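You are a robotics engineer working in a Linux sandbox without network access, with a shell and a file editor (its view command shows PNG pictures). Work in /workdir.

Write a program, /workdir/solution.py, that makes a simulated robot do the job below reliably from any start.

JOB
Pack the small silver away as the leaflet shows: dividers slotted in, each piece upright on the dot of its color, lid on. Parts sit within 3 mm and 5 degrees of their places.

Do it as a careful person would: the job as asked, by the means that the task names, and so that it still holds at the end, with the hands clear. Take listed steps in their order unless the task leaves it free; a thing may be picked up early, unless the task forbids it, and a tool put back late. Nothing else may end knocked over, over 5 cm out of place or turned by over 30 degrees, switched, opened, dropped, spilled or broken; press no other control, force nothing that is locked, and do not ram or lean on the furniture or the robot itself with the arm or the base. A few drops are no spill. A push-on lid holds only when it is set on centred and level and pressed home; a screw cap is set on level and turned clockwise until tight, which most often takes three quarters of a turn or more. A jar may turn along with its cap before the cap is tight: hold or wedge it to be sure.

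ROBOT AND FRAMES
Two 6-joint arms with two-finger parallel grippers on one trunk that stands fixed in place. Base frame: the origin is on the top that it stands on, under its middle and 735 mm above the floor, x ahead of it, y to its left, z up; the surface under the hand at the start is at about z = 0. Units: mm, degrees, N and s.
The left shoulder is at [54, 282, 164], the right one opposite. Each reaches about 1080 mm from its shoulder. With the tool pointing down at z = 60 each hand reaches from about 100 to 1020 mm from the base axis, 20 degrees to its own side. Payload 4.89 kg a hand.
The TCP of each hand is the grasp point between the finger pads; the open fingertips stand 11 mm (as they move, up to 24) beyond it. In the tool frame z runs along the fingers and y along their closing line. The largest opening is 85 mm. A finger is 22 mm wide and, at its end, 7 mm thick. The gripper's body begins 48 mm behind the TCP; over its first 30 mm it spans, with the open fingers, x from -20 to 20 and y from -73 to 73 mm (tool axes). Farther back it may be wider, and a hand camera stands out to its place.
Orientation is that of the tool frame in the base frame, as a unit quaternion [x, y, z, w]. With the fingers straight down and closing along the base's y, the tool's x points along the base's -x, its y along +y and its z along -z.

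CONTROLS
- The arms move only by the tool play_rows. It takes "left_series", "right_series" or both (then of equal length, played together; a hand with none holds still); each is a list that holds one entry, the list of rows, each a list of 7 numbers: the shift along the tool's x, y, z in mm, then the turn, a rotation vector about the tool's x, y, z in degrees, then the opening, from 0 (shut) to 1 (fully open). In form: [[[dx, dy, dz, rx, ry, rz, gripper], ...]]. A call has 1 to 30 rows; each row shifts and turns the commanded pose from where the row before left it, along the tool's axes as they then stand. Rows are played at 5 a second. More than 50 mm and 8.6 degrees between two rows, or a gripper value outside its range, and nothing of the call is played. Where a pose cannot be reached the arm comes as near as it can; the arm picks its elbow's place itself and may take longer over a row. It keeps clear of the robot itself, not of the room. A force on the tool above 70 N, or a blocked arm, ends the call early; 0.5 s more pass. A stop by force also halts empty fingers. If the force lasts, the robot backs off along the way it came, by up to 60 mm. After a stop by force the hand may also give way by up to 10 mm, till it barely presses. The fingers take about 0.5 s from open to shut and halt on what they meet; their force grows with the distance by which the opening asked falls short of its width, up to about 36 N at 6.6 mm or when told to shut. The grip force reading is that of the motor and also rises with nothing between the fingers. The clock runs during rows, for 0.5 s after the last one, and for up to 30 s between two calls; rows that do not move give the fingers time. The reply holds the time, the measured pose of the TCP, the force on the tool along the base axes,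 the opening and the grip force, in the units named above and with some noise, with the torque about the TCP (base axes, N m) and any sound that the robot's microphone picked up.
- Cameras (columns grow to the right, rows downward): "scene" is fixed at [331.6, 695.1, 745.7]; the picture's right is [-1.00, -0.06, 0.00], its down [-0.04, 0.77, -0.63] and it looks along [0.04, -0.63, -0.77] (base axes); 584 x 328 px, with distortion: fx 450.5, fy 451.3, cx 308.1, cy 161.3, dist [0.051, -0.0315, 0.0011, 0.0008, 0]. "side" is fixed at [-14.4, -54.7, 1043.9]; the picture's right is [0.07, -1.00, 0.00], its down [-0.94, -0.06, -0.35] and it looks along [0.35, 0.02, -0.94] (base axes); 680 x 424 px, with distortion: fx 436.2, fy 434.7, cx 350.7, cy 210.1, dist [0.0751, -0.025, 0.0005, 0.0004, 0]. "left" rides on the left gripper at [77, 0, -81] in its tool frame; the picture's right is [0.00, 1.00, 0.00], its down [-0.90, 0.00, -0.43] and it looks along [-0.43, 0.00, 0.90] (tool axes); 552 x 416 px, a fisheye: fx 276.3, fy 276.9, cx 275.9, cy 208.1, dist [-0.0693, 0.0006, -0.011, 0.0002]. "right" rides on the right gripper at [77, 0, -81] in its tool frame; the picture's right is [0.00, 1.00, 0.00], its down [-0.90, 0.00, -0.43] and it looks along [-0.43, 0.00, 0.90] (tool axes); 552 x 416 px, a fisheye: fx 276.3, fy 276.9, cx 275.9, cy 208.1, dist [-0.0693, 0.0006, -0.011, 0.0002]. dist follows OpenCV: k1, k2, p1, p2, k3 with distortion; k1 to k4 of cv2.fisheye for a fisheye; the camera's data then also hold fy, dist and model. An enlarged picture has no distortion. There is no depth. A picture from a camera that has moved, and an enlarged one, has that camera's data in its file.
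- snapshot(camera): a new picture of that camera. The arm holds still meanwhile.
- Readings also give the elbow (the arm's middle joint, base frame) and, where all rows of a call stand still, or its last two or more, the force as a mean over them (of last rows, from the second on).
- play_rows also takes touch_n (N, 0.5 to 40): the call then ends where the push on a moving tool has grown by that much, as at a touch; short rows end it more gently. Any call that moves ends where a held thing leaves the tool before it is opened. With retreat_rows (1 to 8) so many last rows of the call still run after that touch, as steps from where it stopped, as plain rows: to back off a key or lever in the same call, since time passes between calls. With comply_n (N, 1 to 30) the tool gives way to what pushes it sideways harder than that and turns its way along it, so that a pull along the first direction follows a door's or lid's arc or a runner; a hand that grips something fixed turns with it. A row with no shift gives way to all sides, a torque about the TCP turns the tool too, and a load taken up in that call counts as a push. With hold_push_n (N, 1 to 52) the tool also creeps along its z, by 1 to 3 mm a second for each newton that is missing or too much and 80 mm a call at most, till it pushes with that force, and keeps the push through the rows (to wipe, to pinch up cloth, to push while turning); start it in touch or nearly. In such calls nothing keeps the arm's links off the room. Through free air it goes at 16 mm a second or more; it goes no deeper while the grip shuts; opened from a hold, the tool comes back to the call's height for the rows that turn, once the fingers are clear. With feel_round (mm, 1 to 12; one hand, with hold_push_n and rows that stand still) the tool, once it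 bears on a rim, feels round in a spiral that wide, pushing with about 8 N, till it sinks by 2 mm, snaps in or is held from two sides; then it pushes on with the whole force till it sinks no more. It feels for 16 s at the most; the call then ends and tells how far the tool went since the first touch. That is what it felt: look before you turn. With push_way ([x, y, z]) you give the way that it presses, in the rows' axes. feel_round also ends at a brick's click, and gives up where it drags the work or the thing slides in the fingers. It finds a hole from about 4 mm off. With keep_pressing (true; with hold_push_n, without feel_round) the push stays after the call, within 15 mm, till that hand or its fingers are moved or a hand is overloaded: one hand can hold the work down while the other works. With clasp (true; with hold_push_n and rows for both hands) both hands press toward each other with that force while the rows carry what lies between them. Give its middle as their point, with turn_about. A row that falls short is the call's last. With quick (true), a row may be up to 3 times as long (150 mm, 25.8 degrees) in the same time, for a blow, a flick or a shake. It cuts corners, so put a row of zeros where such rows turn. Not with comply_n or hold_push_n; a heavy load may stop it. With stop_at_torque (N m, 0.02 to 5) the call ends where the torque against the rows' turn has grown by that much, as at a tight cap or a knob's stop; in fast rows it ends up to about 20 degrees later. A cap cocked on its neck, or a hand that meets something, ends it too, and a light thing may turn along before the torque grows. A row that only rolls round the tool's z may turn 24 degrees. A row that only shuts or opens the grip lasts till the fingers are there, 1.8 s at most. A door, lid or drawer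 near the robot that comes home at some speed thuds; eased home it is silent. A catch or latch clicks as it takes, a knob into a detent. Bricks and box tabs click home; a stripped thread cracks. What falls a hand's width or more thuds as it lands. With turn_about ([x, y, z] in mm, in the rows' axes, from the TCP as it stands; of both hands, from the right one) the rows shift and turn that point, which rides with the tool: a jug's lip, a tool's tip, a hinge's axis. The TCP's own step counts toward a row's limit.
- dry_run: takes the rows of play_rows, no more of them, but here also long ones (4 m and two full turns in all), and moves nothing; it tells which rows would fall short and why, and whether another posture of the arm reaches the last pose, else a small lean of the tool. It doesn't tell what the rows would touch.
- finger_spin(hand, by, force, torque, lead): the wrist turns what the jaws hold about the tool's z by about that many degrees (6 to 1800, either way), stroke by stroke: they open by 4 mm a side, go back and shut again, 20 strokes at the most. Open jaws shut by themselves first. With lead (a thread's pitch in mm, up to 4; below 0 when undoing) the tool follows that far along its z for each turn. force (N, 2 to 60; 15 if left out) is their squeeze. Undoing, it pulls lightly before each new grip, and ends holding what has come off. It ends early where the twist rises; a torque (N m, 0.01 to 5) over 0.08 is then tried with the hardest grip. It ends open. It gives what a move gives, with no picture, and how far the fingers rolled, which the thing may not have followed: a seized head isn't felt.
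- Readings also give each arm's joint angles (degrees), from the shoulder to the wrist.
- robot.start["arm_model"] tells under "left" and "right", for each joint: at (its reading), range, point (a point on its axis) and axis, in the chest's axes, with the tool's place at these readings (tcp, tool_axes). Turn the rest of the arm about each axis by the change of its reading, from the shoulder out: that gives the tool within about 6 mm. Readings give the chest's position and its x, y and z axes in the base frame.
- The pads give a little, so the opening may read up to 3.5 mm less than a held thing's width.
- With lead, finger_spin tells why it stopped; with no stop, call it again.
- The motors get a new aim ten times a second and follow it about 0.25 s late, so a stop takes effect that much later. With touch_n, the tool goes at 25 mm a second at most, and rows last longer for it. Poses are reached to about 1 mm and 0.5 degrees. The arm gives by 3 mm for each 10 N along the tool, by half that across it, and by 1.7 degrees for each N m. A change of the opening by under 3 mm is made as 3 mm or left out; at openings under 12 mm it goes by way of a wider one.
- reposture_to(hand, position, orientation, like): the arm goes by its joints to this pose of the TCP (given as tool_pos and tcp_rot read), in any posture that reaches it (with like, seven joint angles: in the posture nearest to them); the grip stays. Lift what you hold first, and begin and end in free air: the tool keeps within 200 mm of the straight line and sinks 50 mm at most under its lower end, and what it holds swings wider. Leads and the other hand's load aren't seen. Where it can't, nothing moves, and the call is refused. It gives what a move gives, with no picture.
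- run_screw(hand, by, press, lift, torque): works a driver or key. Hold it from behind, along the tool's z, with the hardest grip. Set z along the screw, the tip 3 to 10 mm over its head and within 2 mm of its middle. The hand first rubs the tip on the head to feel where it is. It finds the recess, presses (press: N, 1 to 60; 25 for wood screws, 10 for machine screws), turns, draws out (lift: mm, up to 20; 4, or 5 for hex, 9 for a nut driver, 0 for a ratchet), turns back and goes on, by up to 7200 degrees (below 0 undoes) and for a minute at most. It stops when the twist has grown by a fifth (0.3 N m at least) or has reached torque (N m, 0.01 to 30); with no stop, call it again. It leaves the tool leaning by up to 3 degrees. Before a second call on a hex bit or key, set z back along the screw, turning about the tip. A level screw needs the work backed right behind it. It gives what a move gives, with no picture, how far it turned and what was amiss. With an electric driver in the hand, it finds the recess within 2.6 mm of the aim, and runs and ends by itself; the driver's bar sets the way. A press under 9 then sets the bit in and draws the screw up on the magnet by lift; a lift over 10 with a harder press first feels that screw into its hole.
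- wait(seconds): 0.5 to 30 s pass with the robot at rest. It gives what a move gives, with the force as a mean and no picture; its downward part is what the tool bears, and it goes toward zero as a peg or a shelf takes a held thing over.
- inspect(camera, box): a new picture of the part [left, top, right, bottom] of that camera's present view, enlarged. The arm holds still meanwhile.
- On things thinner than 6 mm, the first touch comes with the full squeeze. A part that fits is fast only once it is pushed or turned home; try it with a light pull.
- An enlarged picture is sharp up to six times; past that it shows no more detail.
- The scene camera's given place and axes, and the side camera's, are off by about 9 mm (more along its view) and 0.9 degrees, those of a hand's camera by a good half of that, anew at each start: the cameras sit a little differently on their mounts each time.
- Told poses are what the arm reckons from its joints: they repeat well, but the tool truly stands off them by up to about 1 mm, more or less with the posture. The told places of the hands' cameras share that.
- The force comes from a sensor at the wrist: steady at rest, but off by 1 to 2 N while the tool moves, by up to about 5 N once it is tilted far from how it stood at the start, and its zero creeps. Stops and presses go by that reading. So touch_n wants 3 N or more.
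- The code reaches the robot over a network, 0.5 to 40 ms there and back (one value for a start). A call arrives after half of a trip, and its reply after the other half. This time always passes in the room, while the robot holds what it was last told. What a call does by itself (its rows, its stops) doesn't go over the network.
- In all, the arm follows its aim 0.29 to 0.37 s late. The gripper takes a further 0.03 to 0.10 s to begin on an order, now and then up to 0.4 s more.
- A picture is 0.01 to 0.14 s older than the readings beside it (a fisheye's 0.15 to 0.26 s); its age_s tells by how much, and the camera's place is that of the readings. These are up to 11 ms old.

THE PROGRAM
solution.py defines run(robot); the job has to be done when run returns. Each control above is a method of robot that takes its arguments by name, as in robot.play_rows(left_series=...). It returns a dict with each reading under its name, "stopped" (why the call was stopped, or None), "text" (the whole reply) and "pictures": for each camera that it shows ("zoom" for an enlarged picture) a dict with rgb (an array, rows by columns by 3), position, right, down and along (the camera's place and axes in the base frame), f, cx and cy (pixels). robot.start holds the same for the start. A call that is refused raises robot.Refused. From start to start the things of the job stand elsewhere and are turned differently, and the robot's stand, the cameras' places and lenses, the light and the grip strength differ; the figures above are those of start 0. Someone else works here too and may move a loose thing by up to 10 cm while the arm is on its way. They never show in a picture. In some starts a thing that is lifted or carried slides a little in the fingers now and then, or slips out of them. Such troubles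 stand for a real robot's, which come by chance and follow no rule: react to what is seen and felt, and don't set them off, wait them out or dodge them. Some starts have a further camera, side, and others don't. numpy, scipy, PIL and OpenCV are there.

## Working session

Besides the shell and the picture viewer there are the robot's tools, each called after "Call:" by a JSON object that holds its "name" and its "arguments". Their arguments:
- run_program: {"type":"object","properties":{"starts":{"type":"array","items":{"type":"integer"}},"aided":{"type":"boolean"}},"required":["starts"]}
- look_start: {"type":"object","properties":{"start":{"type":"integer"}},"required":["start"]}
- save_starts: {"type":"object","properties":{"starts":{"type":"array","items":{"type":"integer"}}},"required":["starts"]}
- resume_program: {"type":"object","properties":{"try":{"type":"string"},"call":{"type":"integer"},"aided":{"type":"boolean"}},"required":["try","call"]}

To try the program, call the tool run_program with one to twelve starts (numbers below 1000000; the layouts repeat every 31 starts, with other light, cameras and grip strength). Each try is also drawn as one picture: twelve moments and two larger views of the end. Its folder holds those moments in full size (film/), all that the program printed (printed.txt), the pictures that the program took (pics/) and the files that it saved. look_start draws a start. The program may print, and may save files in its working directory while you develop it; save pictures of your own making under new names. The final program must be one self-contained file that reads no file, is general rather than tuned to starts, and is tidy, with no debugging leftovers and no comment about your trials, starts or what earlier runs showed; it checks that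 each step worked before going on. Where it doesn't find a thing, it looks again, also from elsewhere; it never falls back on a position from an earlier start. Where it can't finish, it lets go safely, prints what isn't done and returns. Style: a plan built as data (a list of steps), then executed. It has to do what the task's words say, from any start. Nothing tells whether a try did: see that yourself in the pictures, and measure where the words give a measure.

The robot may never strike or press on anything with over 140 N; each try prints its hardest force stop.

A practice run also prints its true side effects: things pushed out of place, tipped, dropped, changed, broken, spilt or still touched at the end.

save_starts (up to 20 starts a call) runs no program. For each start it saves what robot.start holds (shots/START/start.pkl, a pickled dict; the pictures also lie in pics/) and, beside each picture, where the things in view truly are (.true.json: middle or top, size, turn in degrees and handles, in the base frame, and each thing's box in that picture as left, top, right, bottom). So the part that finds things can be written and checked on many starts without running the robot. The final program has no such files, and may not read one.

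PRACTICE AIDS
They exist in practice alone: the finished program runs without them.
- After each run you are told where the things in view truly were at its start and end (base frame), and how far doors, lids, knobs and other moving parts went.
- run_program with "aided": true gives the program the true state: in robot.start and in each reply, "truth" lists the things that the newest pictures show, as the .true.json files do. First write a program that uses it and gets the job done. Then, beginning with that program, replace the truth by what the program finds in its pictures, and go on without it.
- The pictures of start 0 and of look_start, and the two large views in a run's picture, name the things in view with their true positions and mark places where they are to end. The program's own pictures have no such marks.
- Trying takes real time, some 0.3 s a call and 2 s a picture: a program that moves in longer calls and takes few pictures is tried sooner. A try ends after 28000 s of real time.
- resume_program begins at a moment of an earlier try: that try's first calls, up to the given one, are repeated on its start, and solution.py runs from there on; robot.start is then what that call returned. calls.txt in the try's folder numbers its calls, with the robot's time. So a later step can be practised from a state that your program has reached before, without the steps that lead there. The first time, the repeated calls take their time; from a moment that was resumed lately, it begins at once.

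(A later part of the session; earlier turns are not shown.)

```bash
cd /workdir && ls && wc -l src/*.py && cat src/00_head.py src/10_geom.py src/20_arm.py src/25_shape.py
```

```text
base.py
data
dev_common.py
e1.py
e2.py
e3.py
e4.py
e5.py
e6.py
e7.py
e8.py
lib.py
mk.sh
mo.py
mont.py
pics
runs
shots
solution.py
src
start0
t1.py
t2.py
t3.py
t4.py
t5.py
t6.py
tmp
util.py
   23 src/00_head.py
   91 src/10_geom.py
   67 src/20_arm.py
  133 src/25_shape.py
  220 src/30_cam.py
  185 src/40_rig.py
   85 src/50_box.py
  177 src/55_models.py
  181 src/57_find.py
  317 src/60_cell.py
 1479 total
"""Packs the box of small silver: dividers, cups, pepper pots, salt cellars, lid.

Lengths are in mm and angles in degrees. A pose is a 4 x 4 matrix in the base frame.
"""
import functools
import itertools
from dataclasses import dataclass, field

import cv2
import numpy as np
from scipy import ndimage
from scipy.optimize import least_squares
from scipy.spatial.distance import cdist
from scipy.spatial.transform import Rotation

HANDS = ("left", "right")
UP = np.array([0.0, 0.0, 1.0])


class Trouble(Exception):
    """A step did not work out; it may be tried again."""


# ---------------------------------------------------------------- geometry

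def unit(v):
    v = np.asarray(v, float)
    return v / (np.linalg.norm(v, axis=-1, keepdims=True) + 1e-12)


def spin(vector):
    """Rotation matrix of a rotation vector."""
    return Rotation.from_rotvec(vector, degrees=True).as_matrix()


def turn_of(matrix):
    """Rotation vector of a rotation matrix."""
    return Rotation.from_matrix(matrix).as_rotvec(degrees=True)


def rot_x(angle):
    return spin([angle, 0, 0])


def rot_y(angle):
    return spin([0, angle, 0])


def rot_z(angle):
    return spin([0, 0, angle])


def pose_of(position=(0, 0, 0), axes=None):
    pose = np.eye(4)
    pose[:3, 3] = position
    if axes is not None:
        pose[:3, :3] = axes
    return pose


def inverse(pose):
    return pose_of(-pose[:3, :3].T @ pose[:3, 3], pose[:3, :3].T)


def apply(pose, points):
    return np.asarray(points, float) @ pose[:3, :3].T + pose[:3, 3]


def shifted(pose, shift):
    return pose_of(pose[:3, 3] + shift, pose[:3, :3])


def nudged(pose, step):
    """The pose after a shift and a turn (six numbers) along its own axes."""
    return pose @ pose_of(step[:3], spin(step[3:]))


def between(a, b, share):
    turn = turn_of(a[:3, :3].T @ b[:3, :3])
    return pose_of(a[:3, 3] + share * (b[:3, 3] - a[:3, 3]), a[:3, :3] @ spin(share * turn))


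def apart(a, b):
    """Distance and angle between two poses."""
    return np.linalg.norm(a[:3, 3] - b[:3, 3]), np.linalg.norm(turn_of(a[:3, :3].T @ b[:3, :3]))


def angle_between(a, b):
    return np.degrees(np.arccos(np.clip(unit(a) @ unit(b), -1, 1)))


def wrap(angle):
    return (angle + 180) % 360 - 180


def heading(angle):
    return np.array([np.cos(np.radians(angle)), np.sin(np.radians(angle)), 0.0])


def yaw_of(pose):
    return np.degrees(np.arctan2(pose[1, 0], pose[0, 0]))


def tipping(axis):
    """The shortest rotation that takes straight up to this axis."""
    pivot = np.cross(UP, axis)
    if np.linalg.norm(pivot) < 1e-9:
        pivot = np.array([1.0, 0.0, 0.0])
    return spin(unit(pivot) * angle_between(UP, axis))


DOWN = rot_y(180)


# ---------------------------------------------------------------- the arms

ARM_FOOT = {"left": np.array([60.0, 420.0, 0.0]), "right": np.array([60.0, -420.0, 0.0])}
MIRROR = {"left": np.array([1.0, -1.0, 1.0]), "right": np.ones(3)}
SHOULDER_Z, UPPER_ARM, FOREARM, WRIST_ASIDE, WRIST_LINK, TOOL_LENGTH = 164, 425, 392, 134, 100, 242
JOINT_LOW = np.array([-170, -95, 2, -66, -170, -175]) + 2.0
JOINT_HIGH = np.array([170, 112, 164, 273, 170, 175]) - 2.0


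def skeleton(hand, joints):
    """Points along the arm, its sideways axis and the tool's poses, for rows of joint angles."""
    q = np.radians(np.atleast_2d(joints)).T
    ahead = np.stack([np.cos(q[0]), np.sin(q[0]), 0 * q[0]], 1)
    aside = np.stack([-np.sin(q[0]), np.cos(q[0]), 0 * q[0]], 1)

    def mix(angle, a, b):
        return np.cos(angle)[:, None] * a + np.sin(angle)[:, None] * b

    pitch = q[1] + q[2] - q[3]
    link, below = mix(pitch, ahead, -UP), mix(pitch, -UP, -ahead)
    tool_z, across = mix(q[4], aside, below), mix(q[4], -below, aside)
    tool_x, tool_y = mix(q[5], -link, across), mix(q[5], across, link)
    shoulder = ARM_FOOT["right"] + SHOULDER_Z * UP + 0 * ahead
    elbow = shoulder + UPPER_ARM * mix(q[1], UP, ahead)
    wrist = elbow + FOREARM * mix(q[1] + q[2], UP, ahead)
    knuckle = wrist + WRIST_ASIDE * aside + WRIST_LINK * link
    m = MIRROR[hand]
    tool = np.tile(np.eye(4), (len(ahead), 1, 1))
    tool[:, :3] = np.stack([tool_x, tool_y * m[1], tool_z, knuckle + TOOL_LENGTH * tool_z], 2) * m[:, None]
    return shoulder * m, elbow * m, wrist * m, knuckle * m, aside * m, tool


def tool_poses(hand, joints):
    return skeleton(hand, joints)[-1]


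def solve_joints(hand, poses, posture):
    """Joint angles for tool poses, NaN where out of reach. The posture is (shoulder, wrist), each +1 or -1."""
    poses = np.reshape(poses, (-1, 4, 4))
    m = MIRROR[hand]
    tool_x, tool_z = poses[:, :3, 0] * m, poses[:, :3, 2] * m
    knuckle = poses[:, :3, 3] * m - TOOL_LENGTH * tool_z - ARM_FOOT["right"] - SHOULDER_Z * UP
    with np.errstate(invalid="ignore"):
        forward = posture[0] * np.sqrt(knuckle[:, 0] ** 2 + knuckle[:, 1] ** 2 - WRIST_ASIDE ** 2)
        q0 = np.arctan2(knuckle[:, 1], knuckle[:, 0]) - np.arctan2(WRIST_ASIDE, forward)
        ahead = np.stack([np.cos(q0), np.sin(q0), 0 * q0], 1)
        aside = np.cross(UP, ahead)
        q4 = posture[1] * np.arccos(np.clip((tool_z * aside).sum(1), -1, 1))
        pitch = np.arctan2(-posture[1] * (tool_z * ahead).sum(1), -posture[1] * tool_z[:, 2])
        link = np.cos(pitch)[:, None] * ahead - np.sin(pitch)[:, None] * UP
        q5 = np.arctan2((tool_x * np.cross(link, tool_z)).sum(1), -(tool_x * link).sum(1))
        out, up = forward - WRIST_LINK * np.cos(pitch), knuckle[:, 2] + WRIST_LINK * np.sin(pitch)
        q2 = np.arccos((out ** 2 + up ** 2 - UPPER_ARM ** 2 - FOREARM ** 2) / (2 * UPPER_ARM * FOREARM))
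        q1 = np.arctan2(out, up) - np.arctan2(FOREARM * np.sin(q2), UPPER_ARM + FOREARM * np.cos(q2))
    joints = np.degrees(np.stack([q0, q1, q2, q1 + q2 - pitch, q4, q5], 1))
    middle = (JOINT_LOW + JOINT_HIGH) / 2
    joints = middle + wrap(joints - middle)
    joints[~((joints >= JOINT_LOW) & (joints <= JOINT_HIGH)).all(1)] = np.nan
    return joints


def posture_of(joints):
    q = np.radians(joints)
    forward = UPPER_ARM * np.sin(q[1]) + FOREARM * np.sin(q[1] + q[2]) + WRIST_LINK * np.cos(q[1] + q[2] - q[3])
    return (1 if forward >= 0 else -1), (1 if q[4] >= 0 else -1)


# ---------------------------------------------------------------- shapes and clearances

FULL_OPENING = 85.0
PARKED = np.array([-160.0, -12.0, 112.0, 100.0, 90.0, 0.0])


def fingertip(opening):
    """How far the fingertips stand beyond the TCP."""
    return 24.3 - 57.15 * (0.996 - np.sqrt(1 - (opening / 114.3 - 0.087) ** 2))


def beads(a, b, radius, gap=1.0):
    """Balls (x, y, z, radius) in a row from a to b."""
    count = int(np.ceil(np.linalg.norm(np.subtract(b, a)) / (gap * radius))) + 1
    return np.c_[np.linspace(a, b, count), np.full(count, radius)]


def hand_balls(opening):
    """The gripper with its camera as balls in the tool frame."""
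    tip, pad = fingertip(opening), opening / 2
    knee = 69 + 4 * opening / FULL_OPENING
    balls = [beads((0, 0, -120), (0, 0, -220), 40, 0.7), beads((0, -18, -78), (0, 18, -78), 25),
             beads((0, -12, -60), (0, 12, -60), 15), beads((45, 0, -122), (70, 0, -108), 9, 1.5),
             [(81, 0, -98, 20)]]
    for side in (-1, 1):
        balls += [beads((-43, 8 * side, -88), (-43, 8 * side, -112), 14, 1.7)]
        for x in (-8, 0, 8):
            balls += [beads((x, side * (pad + 3.5), tip - 3.2), (x, side * (pad + 3.5), tip - 34), 3.7, 2.1)]
        for x in (-5, 5):
            heel = (1.3 * x, side * (pad + 25), tip - 50)
            balls += [beads((x, side * (pad + 8), tip - 11), (x, side * (pad + 8), tip - 36), 5.5, 1.6),
                      beads((1.3 * x, side * (pad + 6), tip - 45), heel, 8, 1.4),
                      beads(heel, (1.6 * x, side * (knee - 8), -76), 9, 1.6)]
    return np.concatenate(balls)


def arm_rods(hand, joints):
    """The arm's links as rods (ends, ends, radius), from the foot to the wrist."""
    shoulder, elbow, wrist, knuckle, aside, tool = skeleton(hand, joints)
    bend = wrist + WRIST_ASIDE * aside
    return [(shoulder - 100 * UP, shoulder + 15 * UP, 62), (shoulder + 38 * aside, shoulder + 158 * aside, 60),
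            (shoulder + 138 * aside, elbow + 138 * aside, 50), (elbow + 27 * aside, elbow + 147 * aside, 57),
            (elbow + 7 * aside, wrist + 7 * aside, 40), (wrist - 13 * aside, wrist + 127 * aside, 41),
            (bend + 0.1 * (bend - knuckle), knuckle, 41),
            (knuckle - 25 * tool[:, :3, 2], knuckle + 40 * tool[:, :3, 2], 41)]


def rod_balls(rods, count):
    share = np.linspace(0, 1, count)[None, :, None]
    centres = np.concatenate([a[:, None] + share * (b - a)[:, None] for a, b, _ in rods], 1)
    return centres, np.repeat([radius for _, _, radius in rods], count)


@dataclass
class Rod:
    a: np.ndarray
    b: np.ndarray
    radius: float

    def distance(self, points):
        along = np.subtract(self.b, self.a)
        offset = points - self.a
        share = np.clip((offset * along).sum(-1) / ((along * along).sum(-1) + 1e-9), 0, 1)
        return np.linalg.norm(offset - share[..., None] * along, axis=-1) - self.radius


@dataclass
class Block:
    pose: np.ndarray
    size: tuple

    def distance(self, points):
        beyond = np.abs(apply(inverse(self.pose), points)) - np.divide(self.size, 2)
        return np.linalg.norm(np.maximum(beyond, 0), axis=-1) + np.minimum(beyond.max(-1), 0)


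@dataclass
class Drum:
    pose: np.ndarray
    radius: float
    height: float

    def distance(self, points):
        local = apply(inverse(self.pose), points)
        out = np.hypot(local[..., 0], local[..., 1]) - self.radius
        over = np.abs(local[..., 2] - self.height / 2) - self.height / 2
        return np.hypot(np.maximum(out, 0), np.maximum(over, 0)) + np.minimum(np.maximum(out, over), 0)


TRUNK = [Drum(pose_of(), 51, 66), Block(pose_of((-18, 0, 84)), (190, 50, 38)),
         Rod(np.array([0.0, 0.0, 100.0]), np.array([-240.0, 0.0, 1000.0]), 19)]
TRUNK += [Drum(pose_of(ARM_FOOT[hand]), 76, 40) for hand in HANDS]
TRUNK_BALLS = np.concatenate([beads((-90, 0, 84), (55, 0, 84), 30), [(0, 0, 30, 52)], beads(TRUNK[2].a, TRUNK[2].b, 21)]
                             + [[(*ARM_FOOT[hand], 76)] for hand in HANDS])


def placed(pose, balls):
    return np.c_[apply(pose, balls[:, :3]), balls[:, 3]]


def other_than(hand):
    return HANDS[1 - HANDS.index(hand)]


def balls_at(poses, balls):
    return np.einsum("nij,kj->nki", poses[:, :3, :3], balls[:, :3]) + poses[:, None, :3, 3]


def gap_to(solids, centres, radii):
    """For each row of balls, the least gap to any of the solids."""
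    gap = np.full(len(centres), 999.0)
    for solid in solids:
        gap = np.minimum(gap, (solid.distance(centres) - radii).min(1))
    return gap


def own_gap(hand, joints, other_joints):
    """Room left beyond what the robot insists on between this arm and the rest of itself."""
    rods = arm_rods(hand, joints)
    own = [Rod(a[:, None], b[:, None], radius) for a, b, radius in rods]
    other = [Rod(a[0], b[0], radius) for a, b, radius in arm_rods(other_than(hand), other_joints)]
    grip = balls_at(tool_poses(hand, joints), HAND_HULL), HAND_HULL[:, 3]
    wrist, links = rod_balls(rods[5:], 4), rod_balls(rods[2:5], 9)
    return np.min([gap_to(other + own[:3] + own[4:5], *grip) - 22, gap_to(TRUNK[2:3], *grip) - 10,
                   gap_to(other + own[:2] + TRUNK[2:3], *wrist) - 16, gap_to(other + TRUNK[2:3], *links) - 20], 0)


HAND_HULL = np.concatenate(
    [beads((0, 0, -120), (0, 0, -220), 41), [(81, 0, -98, 20), (-43, 0, -92, 18), (0, 0, -75, 30)]]
    + [beads((0, 47 * side, 4), (0, 51 * side, -25), 11) for side in (-1, 1)]
    + [beads((0, 62 * side, -40), (0, 58 * side, -76), 16) for side in (-1, 1)])
```

```bash
cd /workdir && cat src/30_cam.py src/40_rig.py
```

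```text
# ---------------------------------------------------------------- cameras

NOMINAL_MOUNT = pose_of((77, 0, -81), rot_y(-25.5) @ rot_z(90))


@dataclass
class Lens:
    focal: np.ndarray
    centre: np.ndarray
    fisheye: np.ndarray = None

    @staticmethod
    def of(picture):
        return Lens(np.array([picture["f"], picture.get("fy", picture["f"])]),
                    np.array([picture["cx"], picture["cy"]]),
                    picture["dist"] if picture.get("model") == "fisheye" else None)

    def bent(self, angle):
        return angle * np.polyval([*self.fisheye[::-1], 1], angle ** 2)

    def pixels(self, local):
        """Pixels of points given in the camera's axes; what it can't see lands far outside."""
        if self.fisheye is None:
            flat = local[..., :2] / np.maximum(local[..., 2:], 1e-3)
        else:
            off = np.hypot(local[..., :1], local[..., 1:2]) + 1e-9
            angle = np.arctan2(off, local[..., 2:])
            flat = local[..., :2] / off * np.where(angle < 1.08, self.bent(angle), 9)
        return np.clip(self.centre + self.focal * flat, -9000, 9000)

    def rays(self, pixels):
        flat = (np.asarray(pixels, float) - self.centre) / self.focal
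        if self.fisheye is None:
            return unit(np.concatenate([flat, np.ones_like(flat[..., :1])], -1))
        off = np.linalg.norm(flat, axis=-1, keepdims=True) + 1e-9
        angles = np.linspace(0, 1.25, 500)
        angle = np.interp(off, self.bent(angles), angles)
        return np.concatenate([flat / off * np.sin(angle), np.cos(angle)], -1)


def sample(image, pixels):
    """The image's values at an array of pixels with at least two axes before the last."""
    grid = np.asarray(pixels, np.float32)
    flat = grid.reshape(len(grid), -1, 2)
    values = cv2.remap(image, flat[..., 0], flat[..., 1], cv2.INTER_LINEAR, borderMode=cv2.BORDER_CONSTANT)
    return values.reshape(grid.shape[:-1] + image.shape[2:])


class View:
    """A picture from a hand's camera with the camera's pose. `in_the_way` holds the robot's parts as balls."""

    def __init__(self, picture, hand, tool, correction, balance, in_the_way):
        self.hand, self.lens = hand, Lens.of(picture)
        self.rgb = (picture["rgb"] * balance).astype(np.float32)
        axes = Rotation.from_matrix(np.array([picture["right"], picture["down"], picture["along"]]).T).as_matrix()
        self.tool = pose_of(tool[:3, 3], axes @ NOMINAL_MOUNT[:3, :3].T)
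        self.correct(correction)
        self.open_view = self.free_pixels(in_the_way)

    def correct(self, correction):
        self.correction = correction
        self.pose = nudged(self.tool @ NOMINAL_MOUNT, correction)
        self.eye, self.to_camera = self.pose[:3, 3], inverse(self.pose)

    def free_pixels(self, balls):
        """1 where neither the robot itself nor the lens's rim is in the way."""
        height, width = self.rgb.shape[:2]
        columns, rows = np.meshgrid(np.arange(1.5, width, 4), np.arange(1.5, height, 4))
        rays = self.lens.rays(np.dstack([columns, rows]))
        centres = apply(self.to_camera, balls[:, :3])
        ranges = np.linalg.norm(centres, axis=1)
        far = ranges > balls[:, 3] + 25
        limit = np.sqrt(1 - ((balls[far, 3] + 2.5) / ranges[far]) ** 2)
        free = (rays @ unit(centres[far]).T < limit).all(-1) & (rays[..., 2] > 0.49)
        free = cv2.resize(free.astype(np.float32), (width, height), interpolation=cv2.INTER_LINEAR)
        free[[0, -1]] = free[:, [0, -1]] = 0
        return free

    def pixels(self, points):
        return self.lens.pixels(apply(self.to_camera, points))

    def rays(self, pixels):
        return self.lens.rays(pixels) @ self.pose[:3, :3].T

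    def on_level(self, pixels, z):
        rays = self.rays(pixels)
        return self.eye + rays * (z - self.eye[2]) / np.minimum(rays[..., 2:], -1e-3)

    def scale(self, point):
        """Pixels for each mm at this point."""
        return self.lens.focal[0] / np.linalg.norm(point - self.eye)

    def sees(self, points):
        return sample(self.open_view, self.pixels(points)[None])[0] > 0.99

    def colours(self, points):
        return sample(self.rgb, self.pixels(points)[None])[0]


@dataclass
class Chart:
    """A level grid of places on which pictures are laid out as seen from straight above."""
    low: tuple
    high: tuple
    step: float

    def places(self, z):
        x, y = np.meshgrid(*[np.arange(a, b, self.step) for a, b in zip(self.low, self.high)])
        return np.dstack([x, y, np.full_like(x, z, dtype=float)])

    def place(self, column, row, z):
        return np.array([self.low[0] + column * self.step, self.low[1] + row * self.step, z])

    def lay_out(self, view, z, image=None):
        pixels = view.pixels(self.places(z))
        return sample(view.rgb if image is None else image, pixels), sample(view.open_view, pixels) > 0.99


# ---------------------------------------------------------------- fitting outlines to pictures

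@dataclass
class Edges:
    """Points on a thing's edges, a direction along each edge, and a direction across it.

    The picture's colour, weighed by `tint`, falls in the direction `out`; without a tint any change counts."""
    points: np.ndarray
    along: np.ndarray
    out: np.ndarray
    tint: np.ndarray

    @staticmethod
    def of(points, along, out, tint=(0, 0, 0)):
        return Edges(*[np.broadcast_to(np.asarray(v, float), np.shape(points)) for v in (points, along, out, tint)])

    @staticmethod
    def join(parts):
        return Edges(*[np.concatenate(column) for column in zip(*[vars(part).values() for part in parts])])

    def only(self, keep):
        return Edges(*[column[keep] for column in vars(self).values()])


BRIGHT = np.ones(3) / 3


def circle_edges(centre, radius, tint, count=36):
    angles = np.arange(count) * 2 * np.pi / count
    out = np.c_[np.cos(angles), np.sin(angles), np.zeros(count)]
    return Edges.of(np.add(centre, radius * out), np.cross(UP, out), out, tint)


def line_edges(a, b, out, tint=(0, 0, 0), spacing=4.0):
    count = max(2, int(np.linalg.norm(np.subtract(b, a)) / spacing))
    return Edges.of(np.linspace(a, b, 2 * count + 1)[1::2], unit(np.subtract(b, a)), out, tint)


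@dataclass
class Sighting:
    """Where a view shows edge points of a thing: a pixel and a normal for each."""
    view: View
    edges: Edges
    pixels: np.ndarray
    normals: np.ndarray
    scale: np.ndarray
    sought: int

    def misses(self, pose):
        """How far the points lie off the edges that were seen, in mm, with the thing at this pose."""
        return ((self.view.pixels(apply(pose, self.edges.points)) - self.pixels) * self.normals).sum(1) / self.scale


def seek_edges(view, pose, edges, reach, least=0.07):
    """Looks up to `reach` mm to either side of each edge point for the edge in the picture."""
    points = apply(pose, edges.points)
    pixels = view.pixels(points)
    along = unit(view.pixels(points + edges.along @ pose[:3, :3].T) - pixels)
    normals = along[:, ::-1] * (1, -1)
    normals *= np.sign(((view.pixels(points + edges.out @ pose[:3, :3].T) - pixels) * normals).sum(1))[:, None]
    scale = view.lens.focal[0] / np.linalg.norm(points - view.eye, axis=1)
    span = int(np.ceil(reach * np.median(scale))) + 4
    steps = np.arange(-span, span + 1.0)
    across = pixels[:, None] + steps[:, None] * normals[:, None]
    shown = (sample(view.open_view, across[:, [span - 3, span, span + 3]]) > 0.99).all(1)
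    width = np.clip(0.5 * np.median(scale), 1, 3)
    strip = np.mean([sample(view.rgb, across + k * width * along[:, None]) for k in (-1, -0.5, 0, 0.5, 1)], 0)
    fall = -3 * ndimage.gaussian_filter1d(strip, 1.1, axis=1, order=1, mode="nearest")
    tinted = np.abs(edges.tint).sum(1, keepdims=True) > 0
    score = np.where(tinted, np.einsum("nsc,nc->ns", fall, edges.tint), np.linalg.norm(fall, axis=2) / 1.7)
    score = score / (strip.mean((1, 2))[:, None] + 15) * (sample(view.open_view, across) > 0.99)
    best = 1 + (score * (1 - 0.5 * (steps / span) ** 2))[:, 1:-1].argmax(1)
    before, peak, after = (score[np.arange(len(best)), best + k] for k in (-1, 0, 1))
    offset = steps[best] + np.clip((after - before) / (2 * (2 * peak - before - after) + 1e-9), -0.5, 0.5)
    keep = shown & (peak > least) & (peak >= np.maximum(before, after)) & (np.abs(offset) < span - 2)
    found = pixels + offset[:, None] * normals
    return Sighting(view, edges.only(keep), found[keep], normals[keep], scale[keep], int(shown.sum()))


def fit_pose(views, pose, edges_for, slack, reaches):
    """Moves the pose till the thing's edges meet those in the views; also gives the share of edges that do.

    `slack` tells how freely the pose may go along and about its own axes, 0 for not at all."""
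    slack = np.asarray(slack, float)
    free = slack > 0
    step = np.zeros(6)
    for reach in reaches:
        now = nudged(pose, step)
        sightings = [seek_edges(view, now, edges_for(view, now), reach) for view in views]

        def misses(values):
            step[free] = values
            trial = nudged(pose, step)
            return np.concatenate([s.misses(trial) for s in sightings] + [0.3 * values / slack[free]])

        step[free] = least_squares(misses, step[free].copy(), loss="cauchy", f_scale=max(0.15, reach / 5),
                                   diff_step=None, x_scale=slack[free], max_nfev=25).x
    now = nudged(pose, step)
    met = sum((np.abs(s.misses(now)) < np.maximum(0.45, 0.9 / s.scale)).sum() for s in sightings)
    return now, met / max(20, sum(s.sought for s in sightings))


# ---------------------------------------------------------------- driving the robot

POSTURE = (1, 1)
READY = np.array([0.0, -12.0, 104.0, 92.0, 90.0, 0.0])
NO_LOAD = np.zeros((0, 4))


class Slipped(Trouble):
    """The held thing has left the fingers."""


def line(a, b, stride=30.0, swing=6.0):
    """Poses on the straight way from a (left out) to b."""
    distance, angle = apart(a, b)
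    count = int(max(1, np.ceil(distance / stride), np.ceil(angle / swing)))
    return [between(a, b, (k + 1) / count) for k in range(count)]


def joint_steps(hand, corners, stride, swing):
    """Joint angles along straight legs between the corners, the first one included."""
    steps = [corners[:1]]
    for a, b in zip(corners, corners[1:]):
        probe = tool_poses(hand, np.linspace(a, b, 9))
        distance, angle = np.max([apart(p, q) for p, q in zip(probe, probe[1:])], 0) * 8
        count = int(np.ceil(max(distance / stride, angle / swing, np.abs(b - a).max() / swing, 1)))
        steps.append(np.linspace(a, b, count + 1)[1:])
    return np.concatenate(steps)


class Arm:
    """One arm: its readings, the pose it was last sent to, and its camera."""

    def __init__(self, robot, hand):
        self.robot, self.hand, self.reading = robot, hand, robot.start
        self.lens = Lens.of(robot.start["pictures"][hand])
        self.frame = np.array(robot.start["pictures"][hand]["rgb"].shape[1::-1])
        self.correction, self.balance, self.other = np.zeros(6), np.ones(3), None
        self.aim, self.jaw, self.settled = self.pose, 1.0, True
        self.outlook = View(robot.start["pictures"][hand], hand, self.pose, self.correction, self.balance,
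                            placed(self.pose, hand_balls(FULL_OPENING))).open_view

    def read(self, name):
        return np.array(self.reading[f"{self.hand}_{name}"], float)

    @property
    def pose(self):
        return pose_of(self.read("tool_pos"), Rotation.from_quat(self.read("tcp_rot")).as_matrix())

    @property
    def joints(self):
        return np.delete(self.read("joint angles"), 2)

    @property
    def opening(self):
        return float(self.read("opening"))

    @property
    def mount(self):
        return nudged(NOMINAL_MOUNT, self.correction)

    def series(self, poses):
        steps = [inverse(a) @ b for a, b in zip([self.aim, *poses], poses)]
        return {f"{self.hand}_series": [[[*s[:3, 3].tolist(), *turn_of(s[:3, :3]).tolist(), self.jaw] for s in steps]]}

    def can_follow(self, poses):
        """Asks the robot whether it would get through these poses."""
        poses = poses[::-1][::int(np.ceil(len(poses) / 30))][::-1]
        try:
            return "fall short" not in self.robot.dry_run(**self.series(poses))["text"]
        except self.robot.Refused:
            return False

    def play(self, poses, **options):
        """Goes through the poses. Gives True if a touch that was asked for ended the move."""
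        self.settled = False
        for first in range(0, len(poses), 30):
            part = poses[first:first + 30]
            self.reading = self.robot.play_rows(**self.series(part), **options)
            why = self.reading["stopped"]
            self.aim = self.pose if why else part[-1]
            if why and "as was asked" in why:
                return True
            if why:
                raise Trouble(f"the {self.hand} arm was {why}")
        return False

    def slide(self, pose, stride=30.0, **options):
        return self.play(line(self.aim, pose, stride), **options)

    def settle(self):
        """Lets the arm come to rest in free air and takes its pose from the readings."""
        if not self.settled:
            self.reading = self.robot.wait(seconds=0.5)
            self.aim, self.settled = self.pose, True

    def go_exactly(self, pose):
        for _ in range(3):
            self.settle()
            distance, angle = apart(self.aim, pose)
            if distance < 0.35 and angle < 0.2:
                return
            if distance > 6 and _ > 0:
                raise Trouble(f"the {self.hand} arm does not get to its pose")
            self.slide(pose)
        self.settle()

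    def set_jaw(self, opening):
        """The opening for the moves to come."""
        self.jaw = float(np.clip(opening / FULL_OPENING, 0, 1))

    def grip(self, opening):
        self.set_jaw(opening)
        self.play([self.aim] * 2)
        return self.opening

    def view_of(self, picture):
        links = [beads(a[0], b[0], radius + 6) for arm in (self, self.other)
                 for a, b, radius in arm_rods(arm.hand, arm.joints)]
        parts = np.concatenate([placed(self.pose, hand_balls(self.opening)), TRUNK_BALLS, *links])
        return View(picture, self.hand, self.pose, self.correction, self.balance, parts)

    def snapshot(self):
        self.settle()
        return self.view_of(self.robot.snapshot(camera=self.hand)["pictures"][self.hand])

    def close_up(self, points):
        """An enlarged picture that takes in these points as far as the camera sees them."""
        self.settle()
        local = apply(inverse(self.pose @ self.mount), points)
        offsets = np.clip(self.lens.pixels(local), 0, self.frame) - self.lens.centre
        low, high = offsets.min(0) - 2, offsets.max(0) + 2
        shrink = min(1, 0.92 * self.lens.focal[0] / np.linalg.norm(np.maximum(np.abs(low), np.abs(high))))
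        low, high = (np.clip(self.lens.centre + shrink * corner, 0, self.frame) for corner in (low, high))
        if (high - low).min() < 12:
            return self.snapshot()
        box = [int(v) for v in (*low, *high)]
        return self.view_of(self.robot.inspect(camera=self.hand, box=box)["pictures"]["zoom"])


def ball_points(centre, radius):
    """Points all round a ball."""
    ways = np.array([way for way in itertools.product((-1, 0, 1), repeat=3) if any(way)])
    return np.add(centre, radius * unit(ways))


def room_gap(hand, joints, balls, solids):
    """The least gap between the solids and the arm with these balls at its tool, for rows of joint angles."""
    links = rod_balls(arm_rods(hand, joints)[4:], 5)
    return np.minimum(gap_to(solids, balls_at(tool_poses(hand, joints), balls), balls[:, 3]),
                      gap_to(solids, *links) - 5)


def find_way(hand, start, goal, other_joints, balls, solids, seed=0):
    """Corners of a way through free air, in joint angles: straight, or by way of one or two higher poses."""
    def gaps(joints):
        return np.c_[own_gap(hand, joints, other_joints), room_gap(hand, joints, balls, solids)]

    needed = np.minimum(gaps(np.array([start, goal])).min(0) - 1, (0, 4))

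    def is_free(a, b):
        return (gaps(joint_steps(hand, np.array([a, b]), 14, 5)) >= needed).all()

    if seed == 0 and is_free(start, goal):
        return np.array([start, goal])
    random = np.random.default_rng(seed)
    shares = random.uniform(-0.1, 1.1, (400, 1)) + random.normal(0, 0.15, (400, 6))
    poses = tool_poses(hand, start + np.clip(shares, -0.1, 1.1) * (goal - start))
    spread = np.linspace(0.15, 1, 400)[:, None]
    poses[:, :3, 3] += spread * (random.normal(0, 110, (400, 3)) * (1, 1, 0.5) + (40, 0, 130))
    stops = solve_joints(hand, poses, POSTURE)
    stops = stops[~np.isnan(stops).any(1) & (np.abs(stops[:, 4] - 90) < 75)]
    stops = np.r_[stops[(gaps(stops) >= needed).all(1)][:80], [READY]]
    from_start, to_goal = [], []
    for stop in stops:
        early, late = is_free(start, stop), is_free(stop, goal)
        if early and late:
            return np.array([start, stop, goal])
        for a, b in [(stop, b) for b in to_goal[-4:] if early] + [(a, stop) for a in from_start[-4:] if late]:
            if is_free(a, b):
                return np.array([start, a, b, goal])
        from_start += [stop] * early
        to_goal += [stop] * late
    return None
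```

```bash
cd /workdir && cat src/50_box.py src/55_models.py
```

```text
# ---------------------------------------------------------------- the box
# Its frame lies in the middle of its floor, with y along its length.

MAT_Z, FLOOR_Z, RIM_HEIGHT, BOX_INSIDE, DOT_RADIUS = 8.0, 20.0, 25.4, (116.0, 290.0), 20.0
FLOOR_COLOUR = np.array([200, 190, 165])
DOTS = np.array([(60.0 * i, 58.0 * j, 0.0) for j in range(-2, 3) for i in (-0.5, 0.5)])
DOT_EDGES = Edges.join([circle_edges(dot, DOT_RADIUS, -BRIGHT) for dot in DOTS])
TABLE = Chart((-110, -640), (640, 560), 2.0)


def rectangle_edges(half_x, half_y, z, tint=(0, 0, 0), spacing=4.0):
    return Edges.join(
        [line_edges((s * half_x, 5 - half_y, z), (s * half_x, half_y - 5, z), (s, 0, 0), tint, spacing) for s in (-1, 1)]
        + [line_edges((5 - half_x, s * half_y, z), (half_x - 5, s * half_y, z), (0, s, 0), tint, spacing) for s in (-1, 1)])


RIM_EDGES = rectangle_edges(BOX_INSIDE[0] / 2, BOX_INSIDE[1] / 2, RIM_HEIGHT, -BRIGHT)


def stencil(chart, yaw, reach):
    """The x and y of a square patch of the chart in the frame of a thing turned by yaw."""
    ticks = np.arange(-int(reach / chart.step), int(reach / chart.step) + 1) * chart.step
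    return np.moveaxis(np.dstack(np.meshgrid(ticks, ticks)) @ rot_z(yaw)[:2, :2], 2, 0)


def correlate(image, kernel):
    return cv2.filter2D(image.astype(np.float32), -1, kernel.astype(np.float32), borderType=cv2.BORDER_CONSTANT)


def spot_box(view):
    """The box's rough pose by the pattern of its dots, or None."""
    colours, shown = TABLE.lay_out(view, FLOOR_Z)
    pale = np.log(colours.min(2) + 10)
    pale = np.clip(pale - cv2.GaussianBlur(pale, (0, 0), 20 / TABLE.step), -0.25, 0.25) * shown
    best = (0.55, None)
    for yaw in range(-88, 92, 4):
        x, y = stencil(TABLE, yaw, 150)
        inside = (np.abs(x) < 52) & (np.abs(y) < 139)
        floor = np.min([np.hypot(x - dot[0], y - dot[1]) for dot in DOTS], 0) > DOT_RADIUS
        kernel = (floor - floor[inside].mean()) * inside
        score = correlate(pale, kernel) / np.sqrt((correlate(pale ** 2, inside) + 10) * (kernel ** 2).sum())
        row, column = np.unravel_index(score.argmax(), score.shape)
        if score[row, column] > best[0]:
            best = (score[row, column], pose_of(TABLE.place(column, row, FLOOR_Z), rot_z(yaw)))
    return best[1]


def calibrate(views, box):
    """Finds how the camera truly sits on its hand, and the box's pose, from views of the dots."""
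    sightings = []
    for view in views:
        seen, share = fit_pose([view], box, lambda *_: DOT_EDGES, (12, 12, 12, 1, 1, 2), (9, 9, 9, 5, 3, 1.5))
        if share > 0.5:
            sightings.append(seek_edges(view, seen, DOT_EDGES, 1.2))
    if len(sightings) < 4:
        raise Trouble("too few views show the dots")

    def box_at(values):
        return nudged(box, [*values[6:9], 0, 0, values[9]])

    def misses(values):
        for sighting in sightings:
            sighting.view.correct(values[:6].copy())
        height = box_at(values)[2, 3] - FLOOR_Z
        return np.concatenate([0.1 * s.misses(box_at(values)) for s in sightings] + [values[:3] / 100, [0.3 * height]])

    fit = least_squares(misses, np.r_[views[0].correction, np.zeros(4)], loss="soft_l1", f_scale=0.1)
    if 10 * np.median(np.abs(fit.fun)) > 0.45:
        raise Trouble("the views of the dots do not agree")
    return fit.x[:6], box_at(fit.x)


def read_dots(view, box):
    """The floor's colour, and for each dot the kind of piece that belongs on it."""
    def colour(places):
        return np.median(view.colours(apply(box, places)), 0)

    floor = colour([(0, y, 0) for y in range(-120, 121, 8)])
    kinds = []
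    for dot in DOTS:
        red, green, blue = colour(dot + circle_edges((0, 0, 0), 8, BRIGHT).points) / floor
        kinds.append("pepper pot" if red > 1.6 * green else "salt cellar" if blue > 1.6 * green else "cup")
    return floor, kinds


# ---------------------------------------------------------------- the things
# A thing's frame lies at its middle, with z up when it stands as it should.

GOLD, RED, BLUE, GREEN = np.array([(0.2, 0.4, -1), (0.7, -1, 0), (-0.5, -0.5, 1), (-1, 0.9, 0)])
PLAIN = np.zeros(3)


def tinge(rgb, tint):
    return (rgb @ tint / (rgb.mean(-1) + 15)).astype(np.float32)


def paint(rgb, tint):
    """From 0 to 1, how surely these colours have the tint."""
    return np.clip((tinge(rgb, tint) - 0.08) / 0.2, 0, 1)


def thinned(edges, eye):
    """Leaves out the points that this eye sees close beside earlier ones."""
    rays = unit(eye - edges.points)
    crowded = cdist(rays, rays) * np.linalg.norm(eye - edges.points, axis=1) < 1.9
    keep = np.zeros(len(rays), bool)
    for k, near in enumerate(crowded):
        keep[k] = not (near & keep).any()
    return edges.only(keep)


@dataclass
class Grasp:
    """The tool's pose in the thing's frame, the width between the pads, and the slant against the thing's axis."""
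    tool: np.ndarray
    width: float
    slant: float

    @staticmethod
    def at(contact, depth, width, yaw, slant):
        axes = rot_z(yaw) @ rot_y(slant) @ DOWN
        return Grasp(pose_of(contact + (depth - fingertip(width)) * axes[:, 2], axes), width, abs(slant))


class Turned:
    """A round piece: a profile of (radius, height), a painted band, and rings where its look changes.

    A ring is (radius, height, outward and upward part of the way in which the tint falls, tint)."""
    TIP_HEIGHT = 35

    def __init__(self, profile, tint, band, rings, grip_height):
        profile = np.array(profile, float)
        self.tint, self.radius, self.height = tint, *profile.max(0)
        self.profile, self.band = profile - (0, self.height / 2), np.subtract(band, self.height / 2)
        self.rings = Edges.join([self.ring(*ring) for ring in rings])
        stretches = [np.linspace(a, b, 2 + int(np.linalg.norm(b - a) / 2.5))
                     for a, b in zip(self.profile, self.profile[1:])]
        section = np.concatenate([np.c_[s, np.tile(unit(s[-1] - s[0])[::-1] * (1, -1), (len(s), 1))] for s in stretches])
        radius, z, outward, upward = (column[:, None, None] for column in section.T)
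        around = np.array([heading(angle) for angle in range(0, 361, 8)])
        self.skin = np.concatenate([radius * around + z * UP, outward * around + upward * UP], 2)
        self.balls = np.concatenate([beads(*[(self.radius - 4) * way + s * (self.height / 2 - 4) * UP for s in (-1, 1)], 5, 3)
                                     for way in around[::5]])
        contact = (grip_height - self.height / 2) * UP
        self.grasps = [Grasp.at(contact, grip_height - self.TIP_HEIGHT if abs(slant) < 20 else 8,
                                2 * self.radius_at(contact[2]), yaw, slant)
                       for yaw in range(0, 360, 15) for slant in range(-135, 136, 15)]

    def ring(self, radius, z, outward, upward, tint):
        edges = circle_edges((0, 0, z - self.height / 2), radius, tint, 45)
        return Edges.of(edges.points, edges.along, unit(outward * edges.out + upward * UP), tint)

    def radius_at(self, z):
        return np.interp(z, self.profile[1:-1, 1], self.profile[1:-1, 0], left=0, right=0)

    def solids(self, pose):
        return [Drum(nudged(pose, (0, 0, -self.height / 2, 0, 0, 0)), self.radius, self.height)]

    def edges(self, eye):
        """The edges that show from this eye, which is given in the thing's frame."""
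        facing = ((eye - self.skin[..., :3]) * self.skin[..., 3:]).sum(2)
        found = []
        for skin, level in ((self.skin, facing), (self.skin.swapaxes(0, 1), facing.T)):
            crossed = level[1:] * level[:-1] < 0
            share = (level[:-1][crossed] / (level[:-1] - level[1:])[crossed])[:, None]
            found.append(skin[:-1][crossed] * (1 - share) + skin[1:][crossed] * share)
        points, normals = np.split(np.concatenate(found), 2, 1)
        painted = (points[:, 2:] >= self.band[0]) & (points[:, 2:] <= self.band[1])
        outline = Edges.of(points, unit(np.cross(normals, eye - points)), unit(normals), painted * self.tint)
        edges = Edges.join([self.rings, outline])
        sight = edges.points[:, None] + np.arange(1.0, 62, 1.5)[:, None] * unit(eye - edges.points)[:, None]
        clear = np.hypot(sight[..., 0], sight[..., 1]) > self.radius_at(sight[..., 2]) - 0.25
        return thinned(edges.only(clear.all(1)), eye)

    def lowest(self, axes):
        """How far the thing reaches below its middle when it is turned like this."""
        return np.max(self.profile[:, 0] * np.hypot(axes[2, 0], axes[2, 1]) - self.profile[:, 1] * axes[2, 2])


class Slab:
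    """A flat-sided thing with its length along x."""

    def __init__(self, size, tint, crease, grasps, notches=()):
        self.size, self.height, self.tint, self.grasps = np.array(size, float), size[2], tint, grasps
        self.radius, self.crease = np.linalg.norm(self.size) / 2, crease
        self.sides, balls, axes = [], [], np.eye(3)
        for (i, j), a, b in itertools.product(((2, 1), (2, 0), (0, 1)), (1, -1), (1, -1)):
            first, second, along = a * axes[i], b * axes[j], axes[3 - i - j]
            middle, length = (first + second) * self.size / 2, self.size @ along
            half = along * max(length / 2 - 2, 0.5)
            edges = line_edges(middle - half, middle + half, first + second, tint, max(2.5, length / 40))
            plain = [all(abs(x - notch) > 6 for notch in notches) for x in edges.points[:, 0]]
            self.sides.append((first, second, edges.only(np.array(plain))))
            balls.append(beads(middle - half, middle + half, 2, 10))
        self.balls = np.concatenate(balls)

    def solids(self, pose):
        return [Block(pose, self.size)]

    def edges(self, eye):
        creases, outline = [], []
        for first, second, edges in self.sides:
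            shown = [(eye - edges.points[0]) @ face > 0 for face in (first, second)]
            if shown[0] != shown[1]:
                outline.append(edges)
            elif shown[0] and first[2] > 0:
                creases.append(Edges.of(edges.points, edges.along, second - first, self.crease))
        return thinned(Edges.join(creases + outline), eye)

    def lowest(self, axes):
        return np.abs(axes[2]) @ self.size / 2


class Lid(Slab):
    KNOB_RADIUS, KNOB_HEIGHT = 12.0, 24.0

    def __init__(self, size):
        self.knob = (size[2] / 2 + self.KNOB_HEIGHT) * UP
        super().__init__(size, RED, PLAIN, [Grasp.at(self.knob - 5 * UP, 13, 2 * self.KNOB_RADIUS, yaw, 0) for yaw in (90, -90)])

    def solids(self, pose):
        return super().solids(pose) + [Drum(pose @ pose_of(self.height / 2 * UP), self.KNOB_RADIUS, self.KNOB_HEIGHT)]


def divider(length, grip_places, notches):
    grasps = [Grasp.at(np.array([x, 0, 5]), 9, 3, yaw, slant) for x in grip_places for yaw in (0, 180) for slant in (0, -15, 15)]
    return Slab((length, 3, 30), BRIGHT, BRIGHT, grasps, notches)


MODELS = {
    "long divider": divider(288, [0], (-87, -29, 29, 87)),
    "short divider": divider(114, [-18, 18], [0]),
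    "cup": Turned([(0, 0), (18, 0), (18, 2.2), (8, 6), (3.6, 10), (5.2, 15.5), (3.4, 20.5), (5, 22.5), (11, 26),
                   (14.8, 30), (17, 35), (18.3, 42), (19, 50), (19, 56), (0, 56)], GOLD, (99, 99),
                  [(18, 56, 1, 0, GOLD), (19, 56, 1, 1, PLAIN), (18, 2.2, 1, 1, PLAIN)], 50),
    "pepper pot": Turned([(0, 0), (19, 0), (19, 3), (16.3, 6), (15, 41.5), (16, 42), (16, 45.5), (13.6, 51), (9, 54.4),
                          (4, 55.8), (0, 56)], RED, (6.5, 41),
                         [(16.3, 6, 0.3, -1, RED), (16, 42, -0.3, 1, RED), (19, 3, 1, 1, PLAIN)], 43),
    "salt cellar": Turned([(0, 0), (18, 0), (18, 2.5), (9, 8), (11, 12), (19, 17), (20, 19), (20, 26), (19.5, 26.2),
                           (19.5, 47), (0, 47)], BLUE, (26.1, 47.5),
                          [(17, 47, 1, 0, PLAIN), (20, 26, 0.3, -1, BLUE), (18, 2.5, 1, 1, PLAIN)], 40),
    "lid": Lid((306, 132, 64)),
}
PIECES = ("cup", "pepper pot", "salt cellar")


def clear_sight(eye, points, solids):
    """Which points no solid hides from the eye; only the first stretch of each sight line is tested."""
    sight = points[:, None] + np.arange(3.0, 150, 2.5)[:, None] * unit(eye - points)[:, None]
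    return gap_to(solids, sight, 0) > 0


def fit_model(model, views, pose, slack, reaches, solids=()):
    near = [solid for solid in solids if solid.distance(pose[:3, 3]) < model.radius + 70]

    def edges_for(view, now):
        edges = model.edges(apply(inverse(now), view.eye))
        return edges.only(clear_sight(view.eye, apply(now, edges.points), near))

    return fit_pose(views, pose, edges_for, slack, reaches)
```

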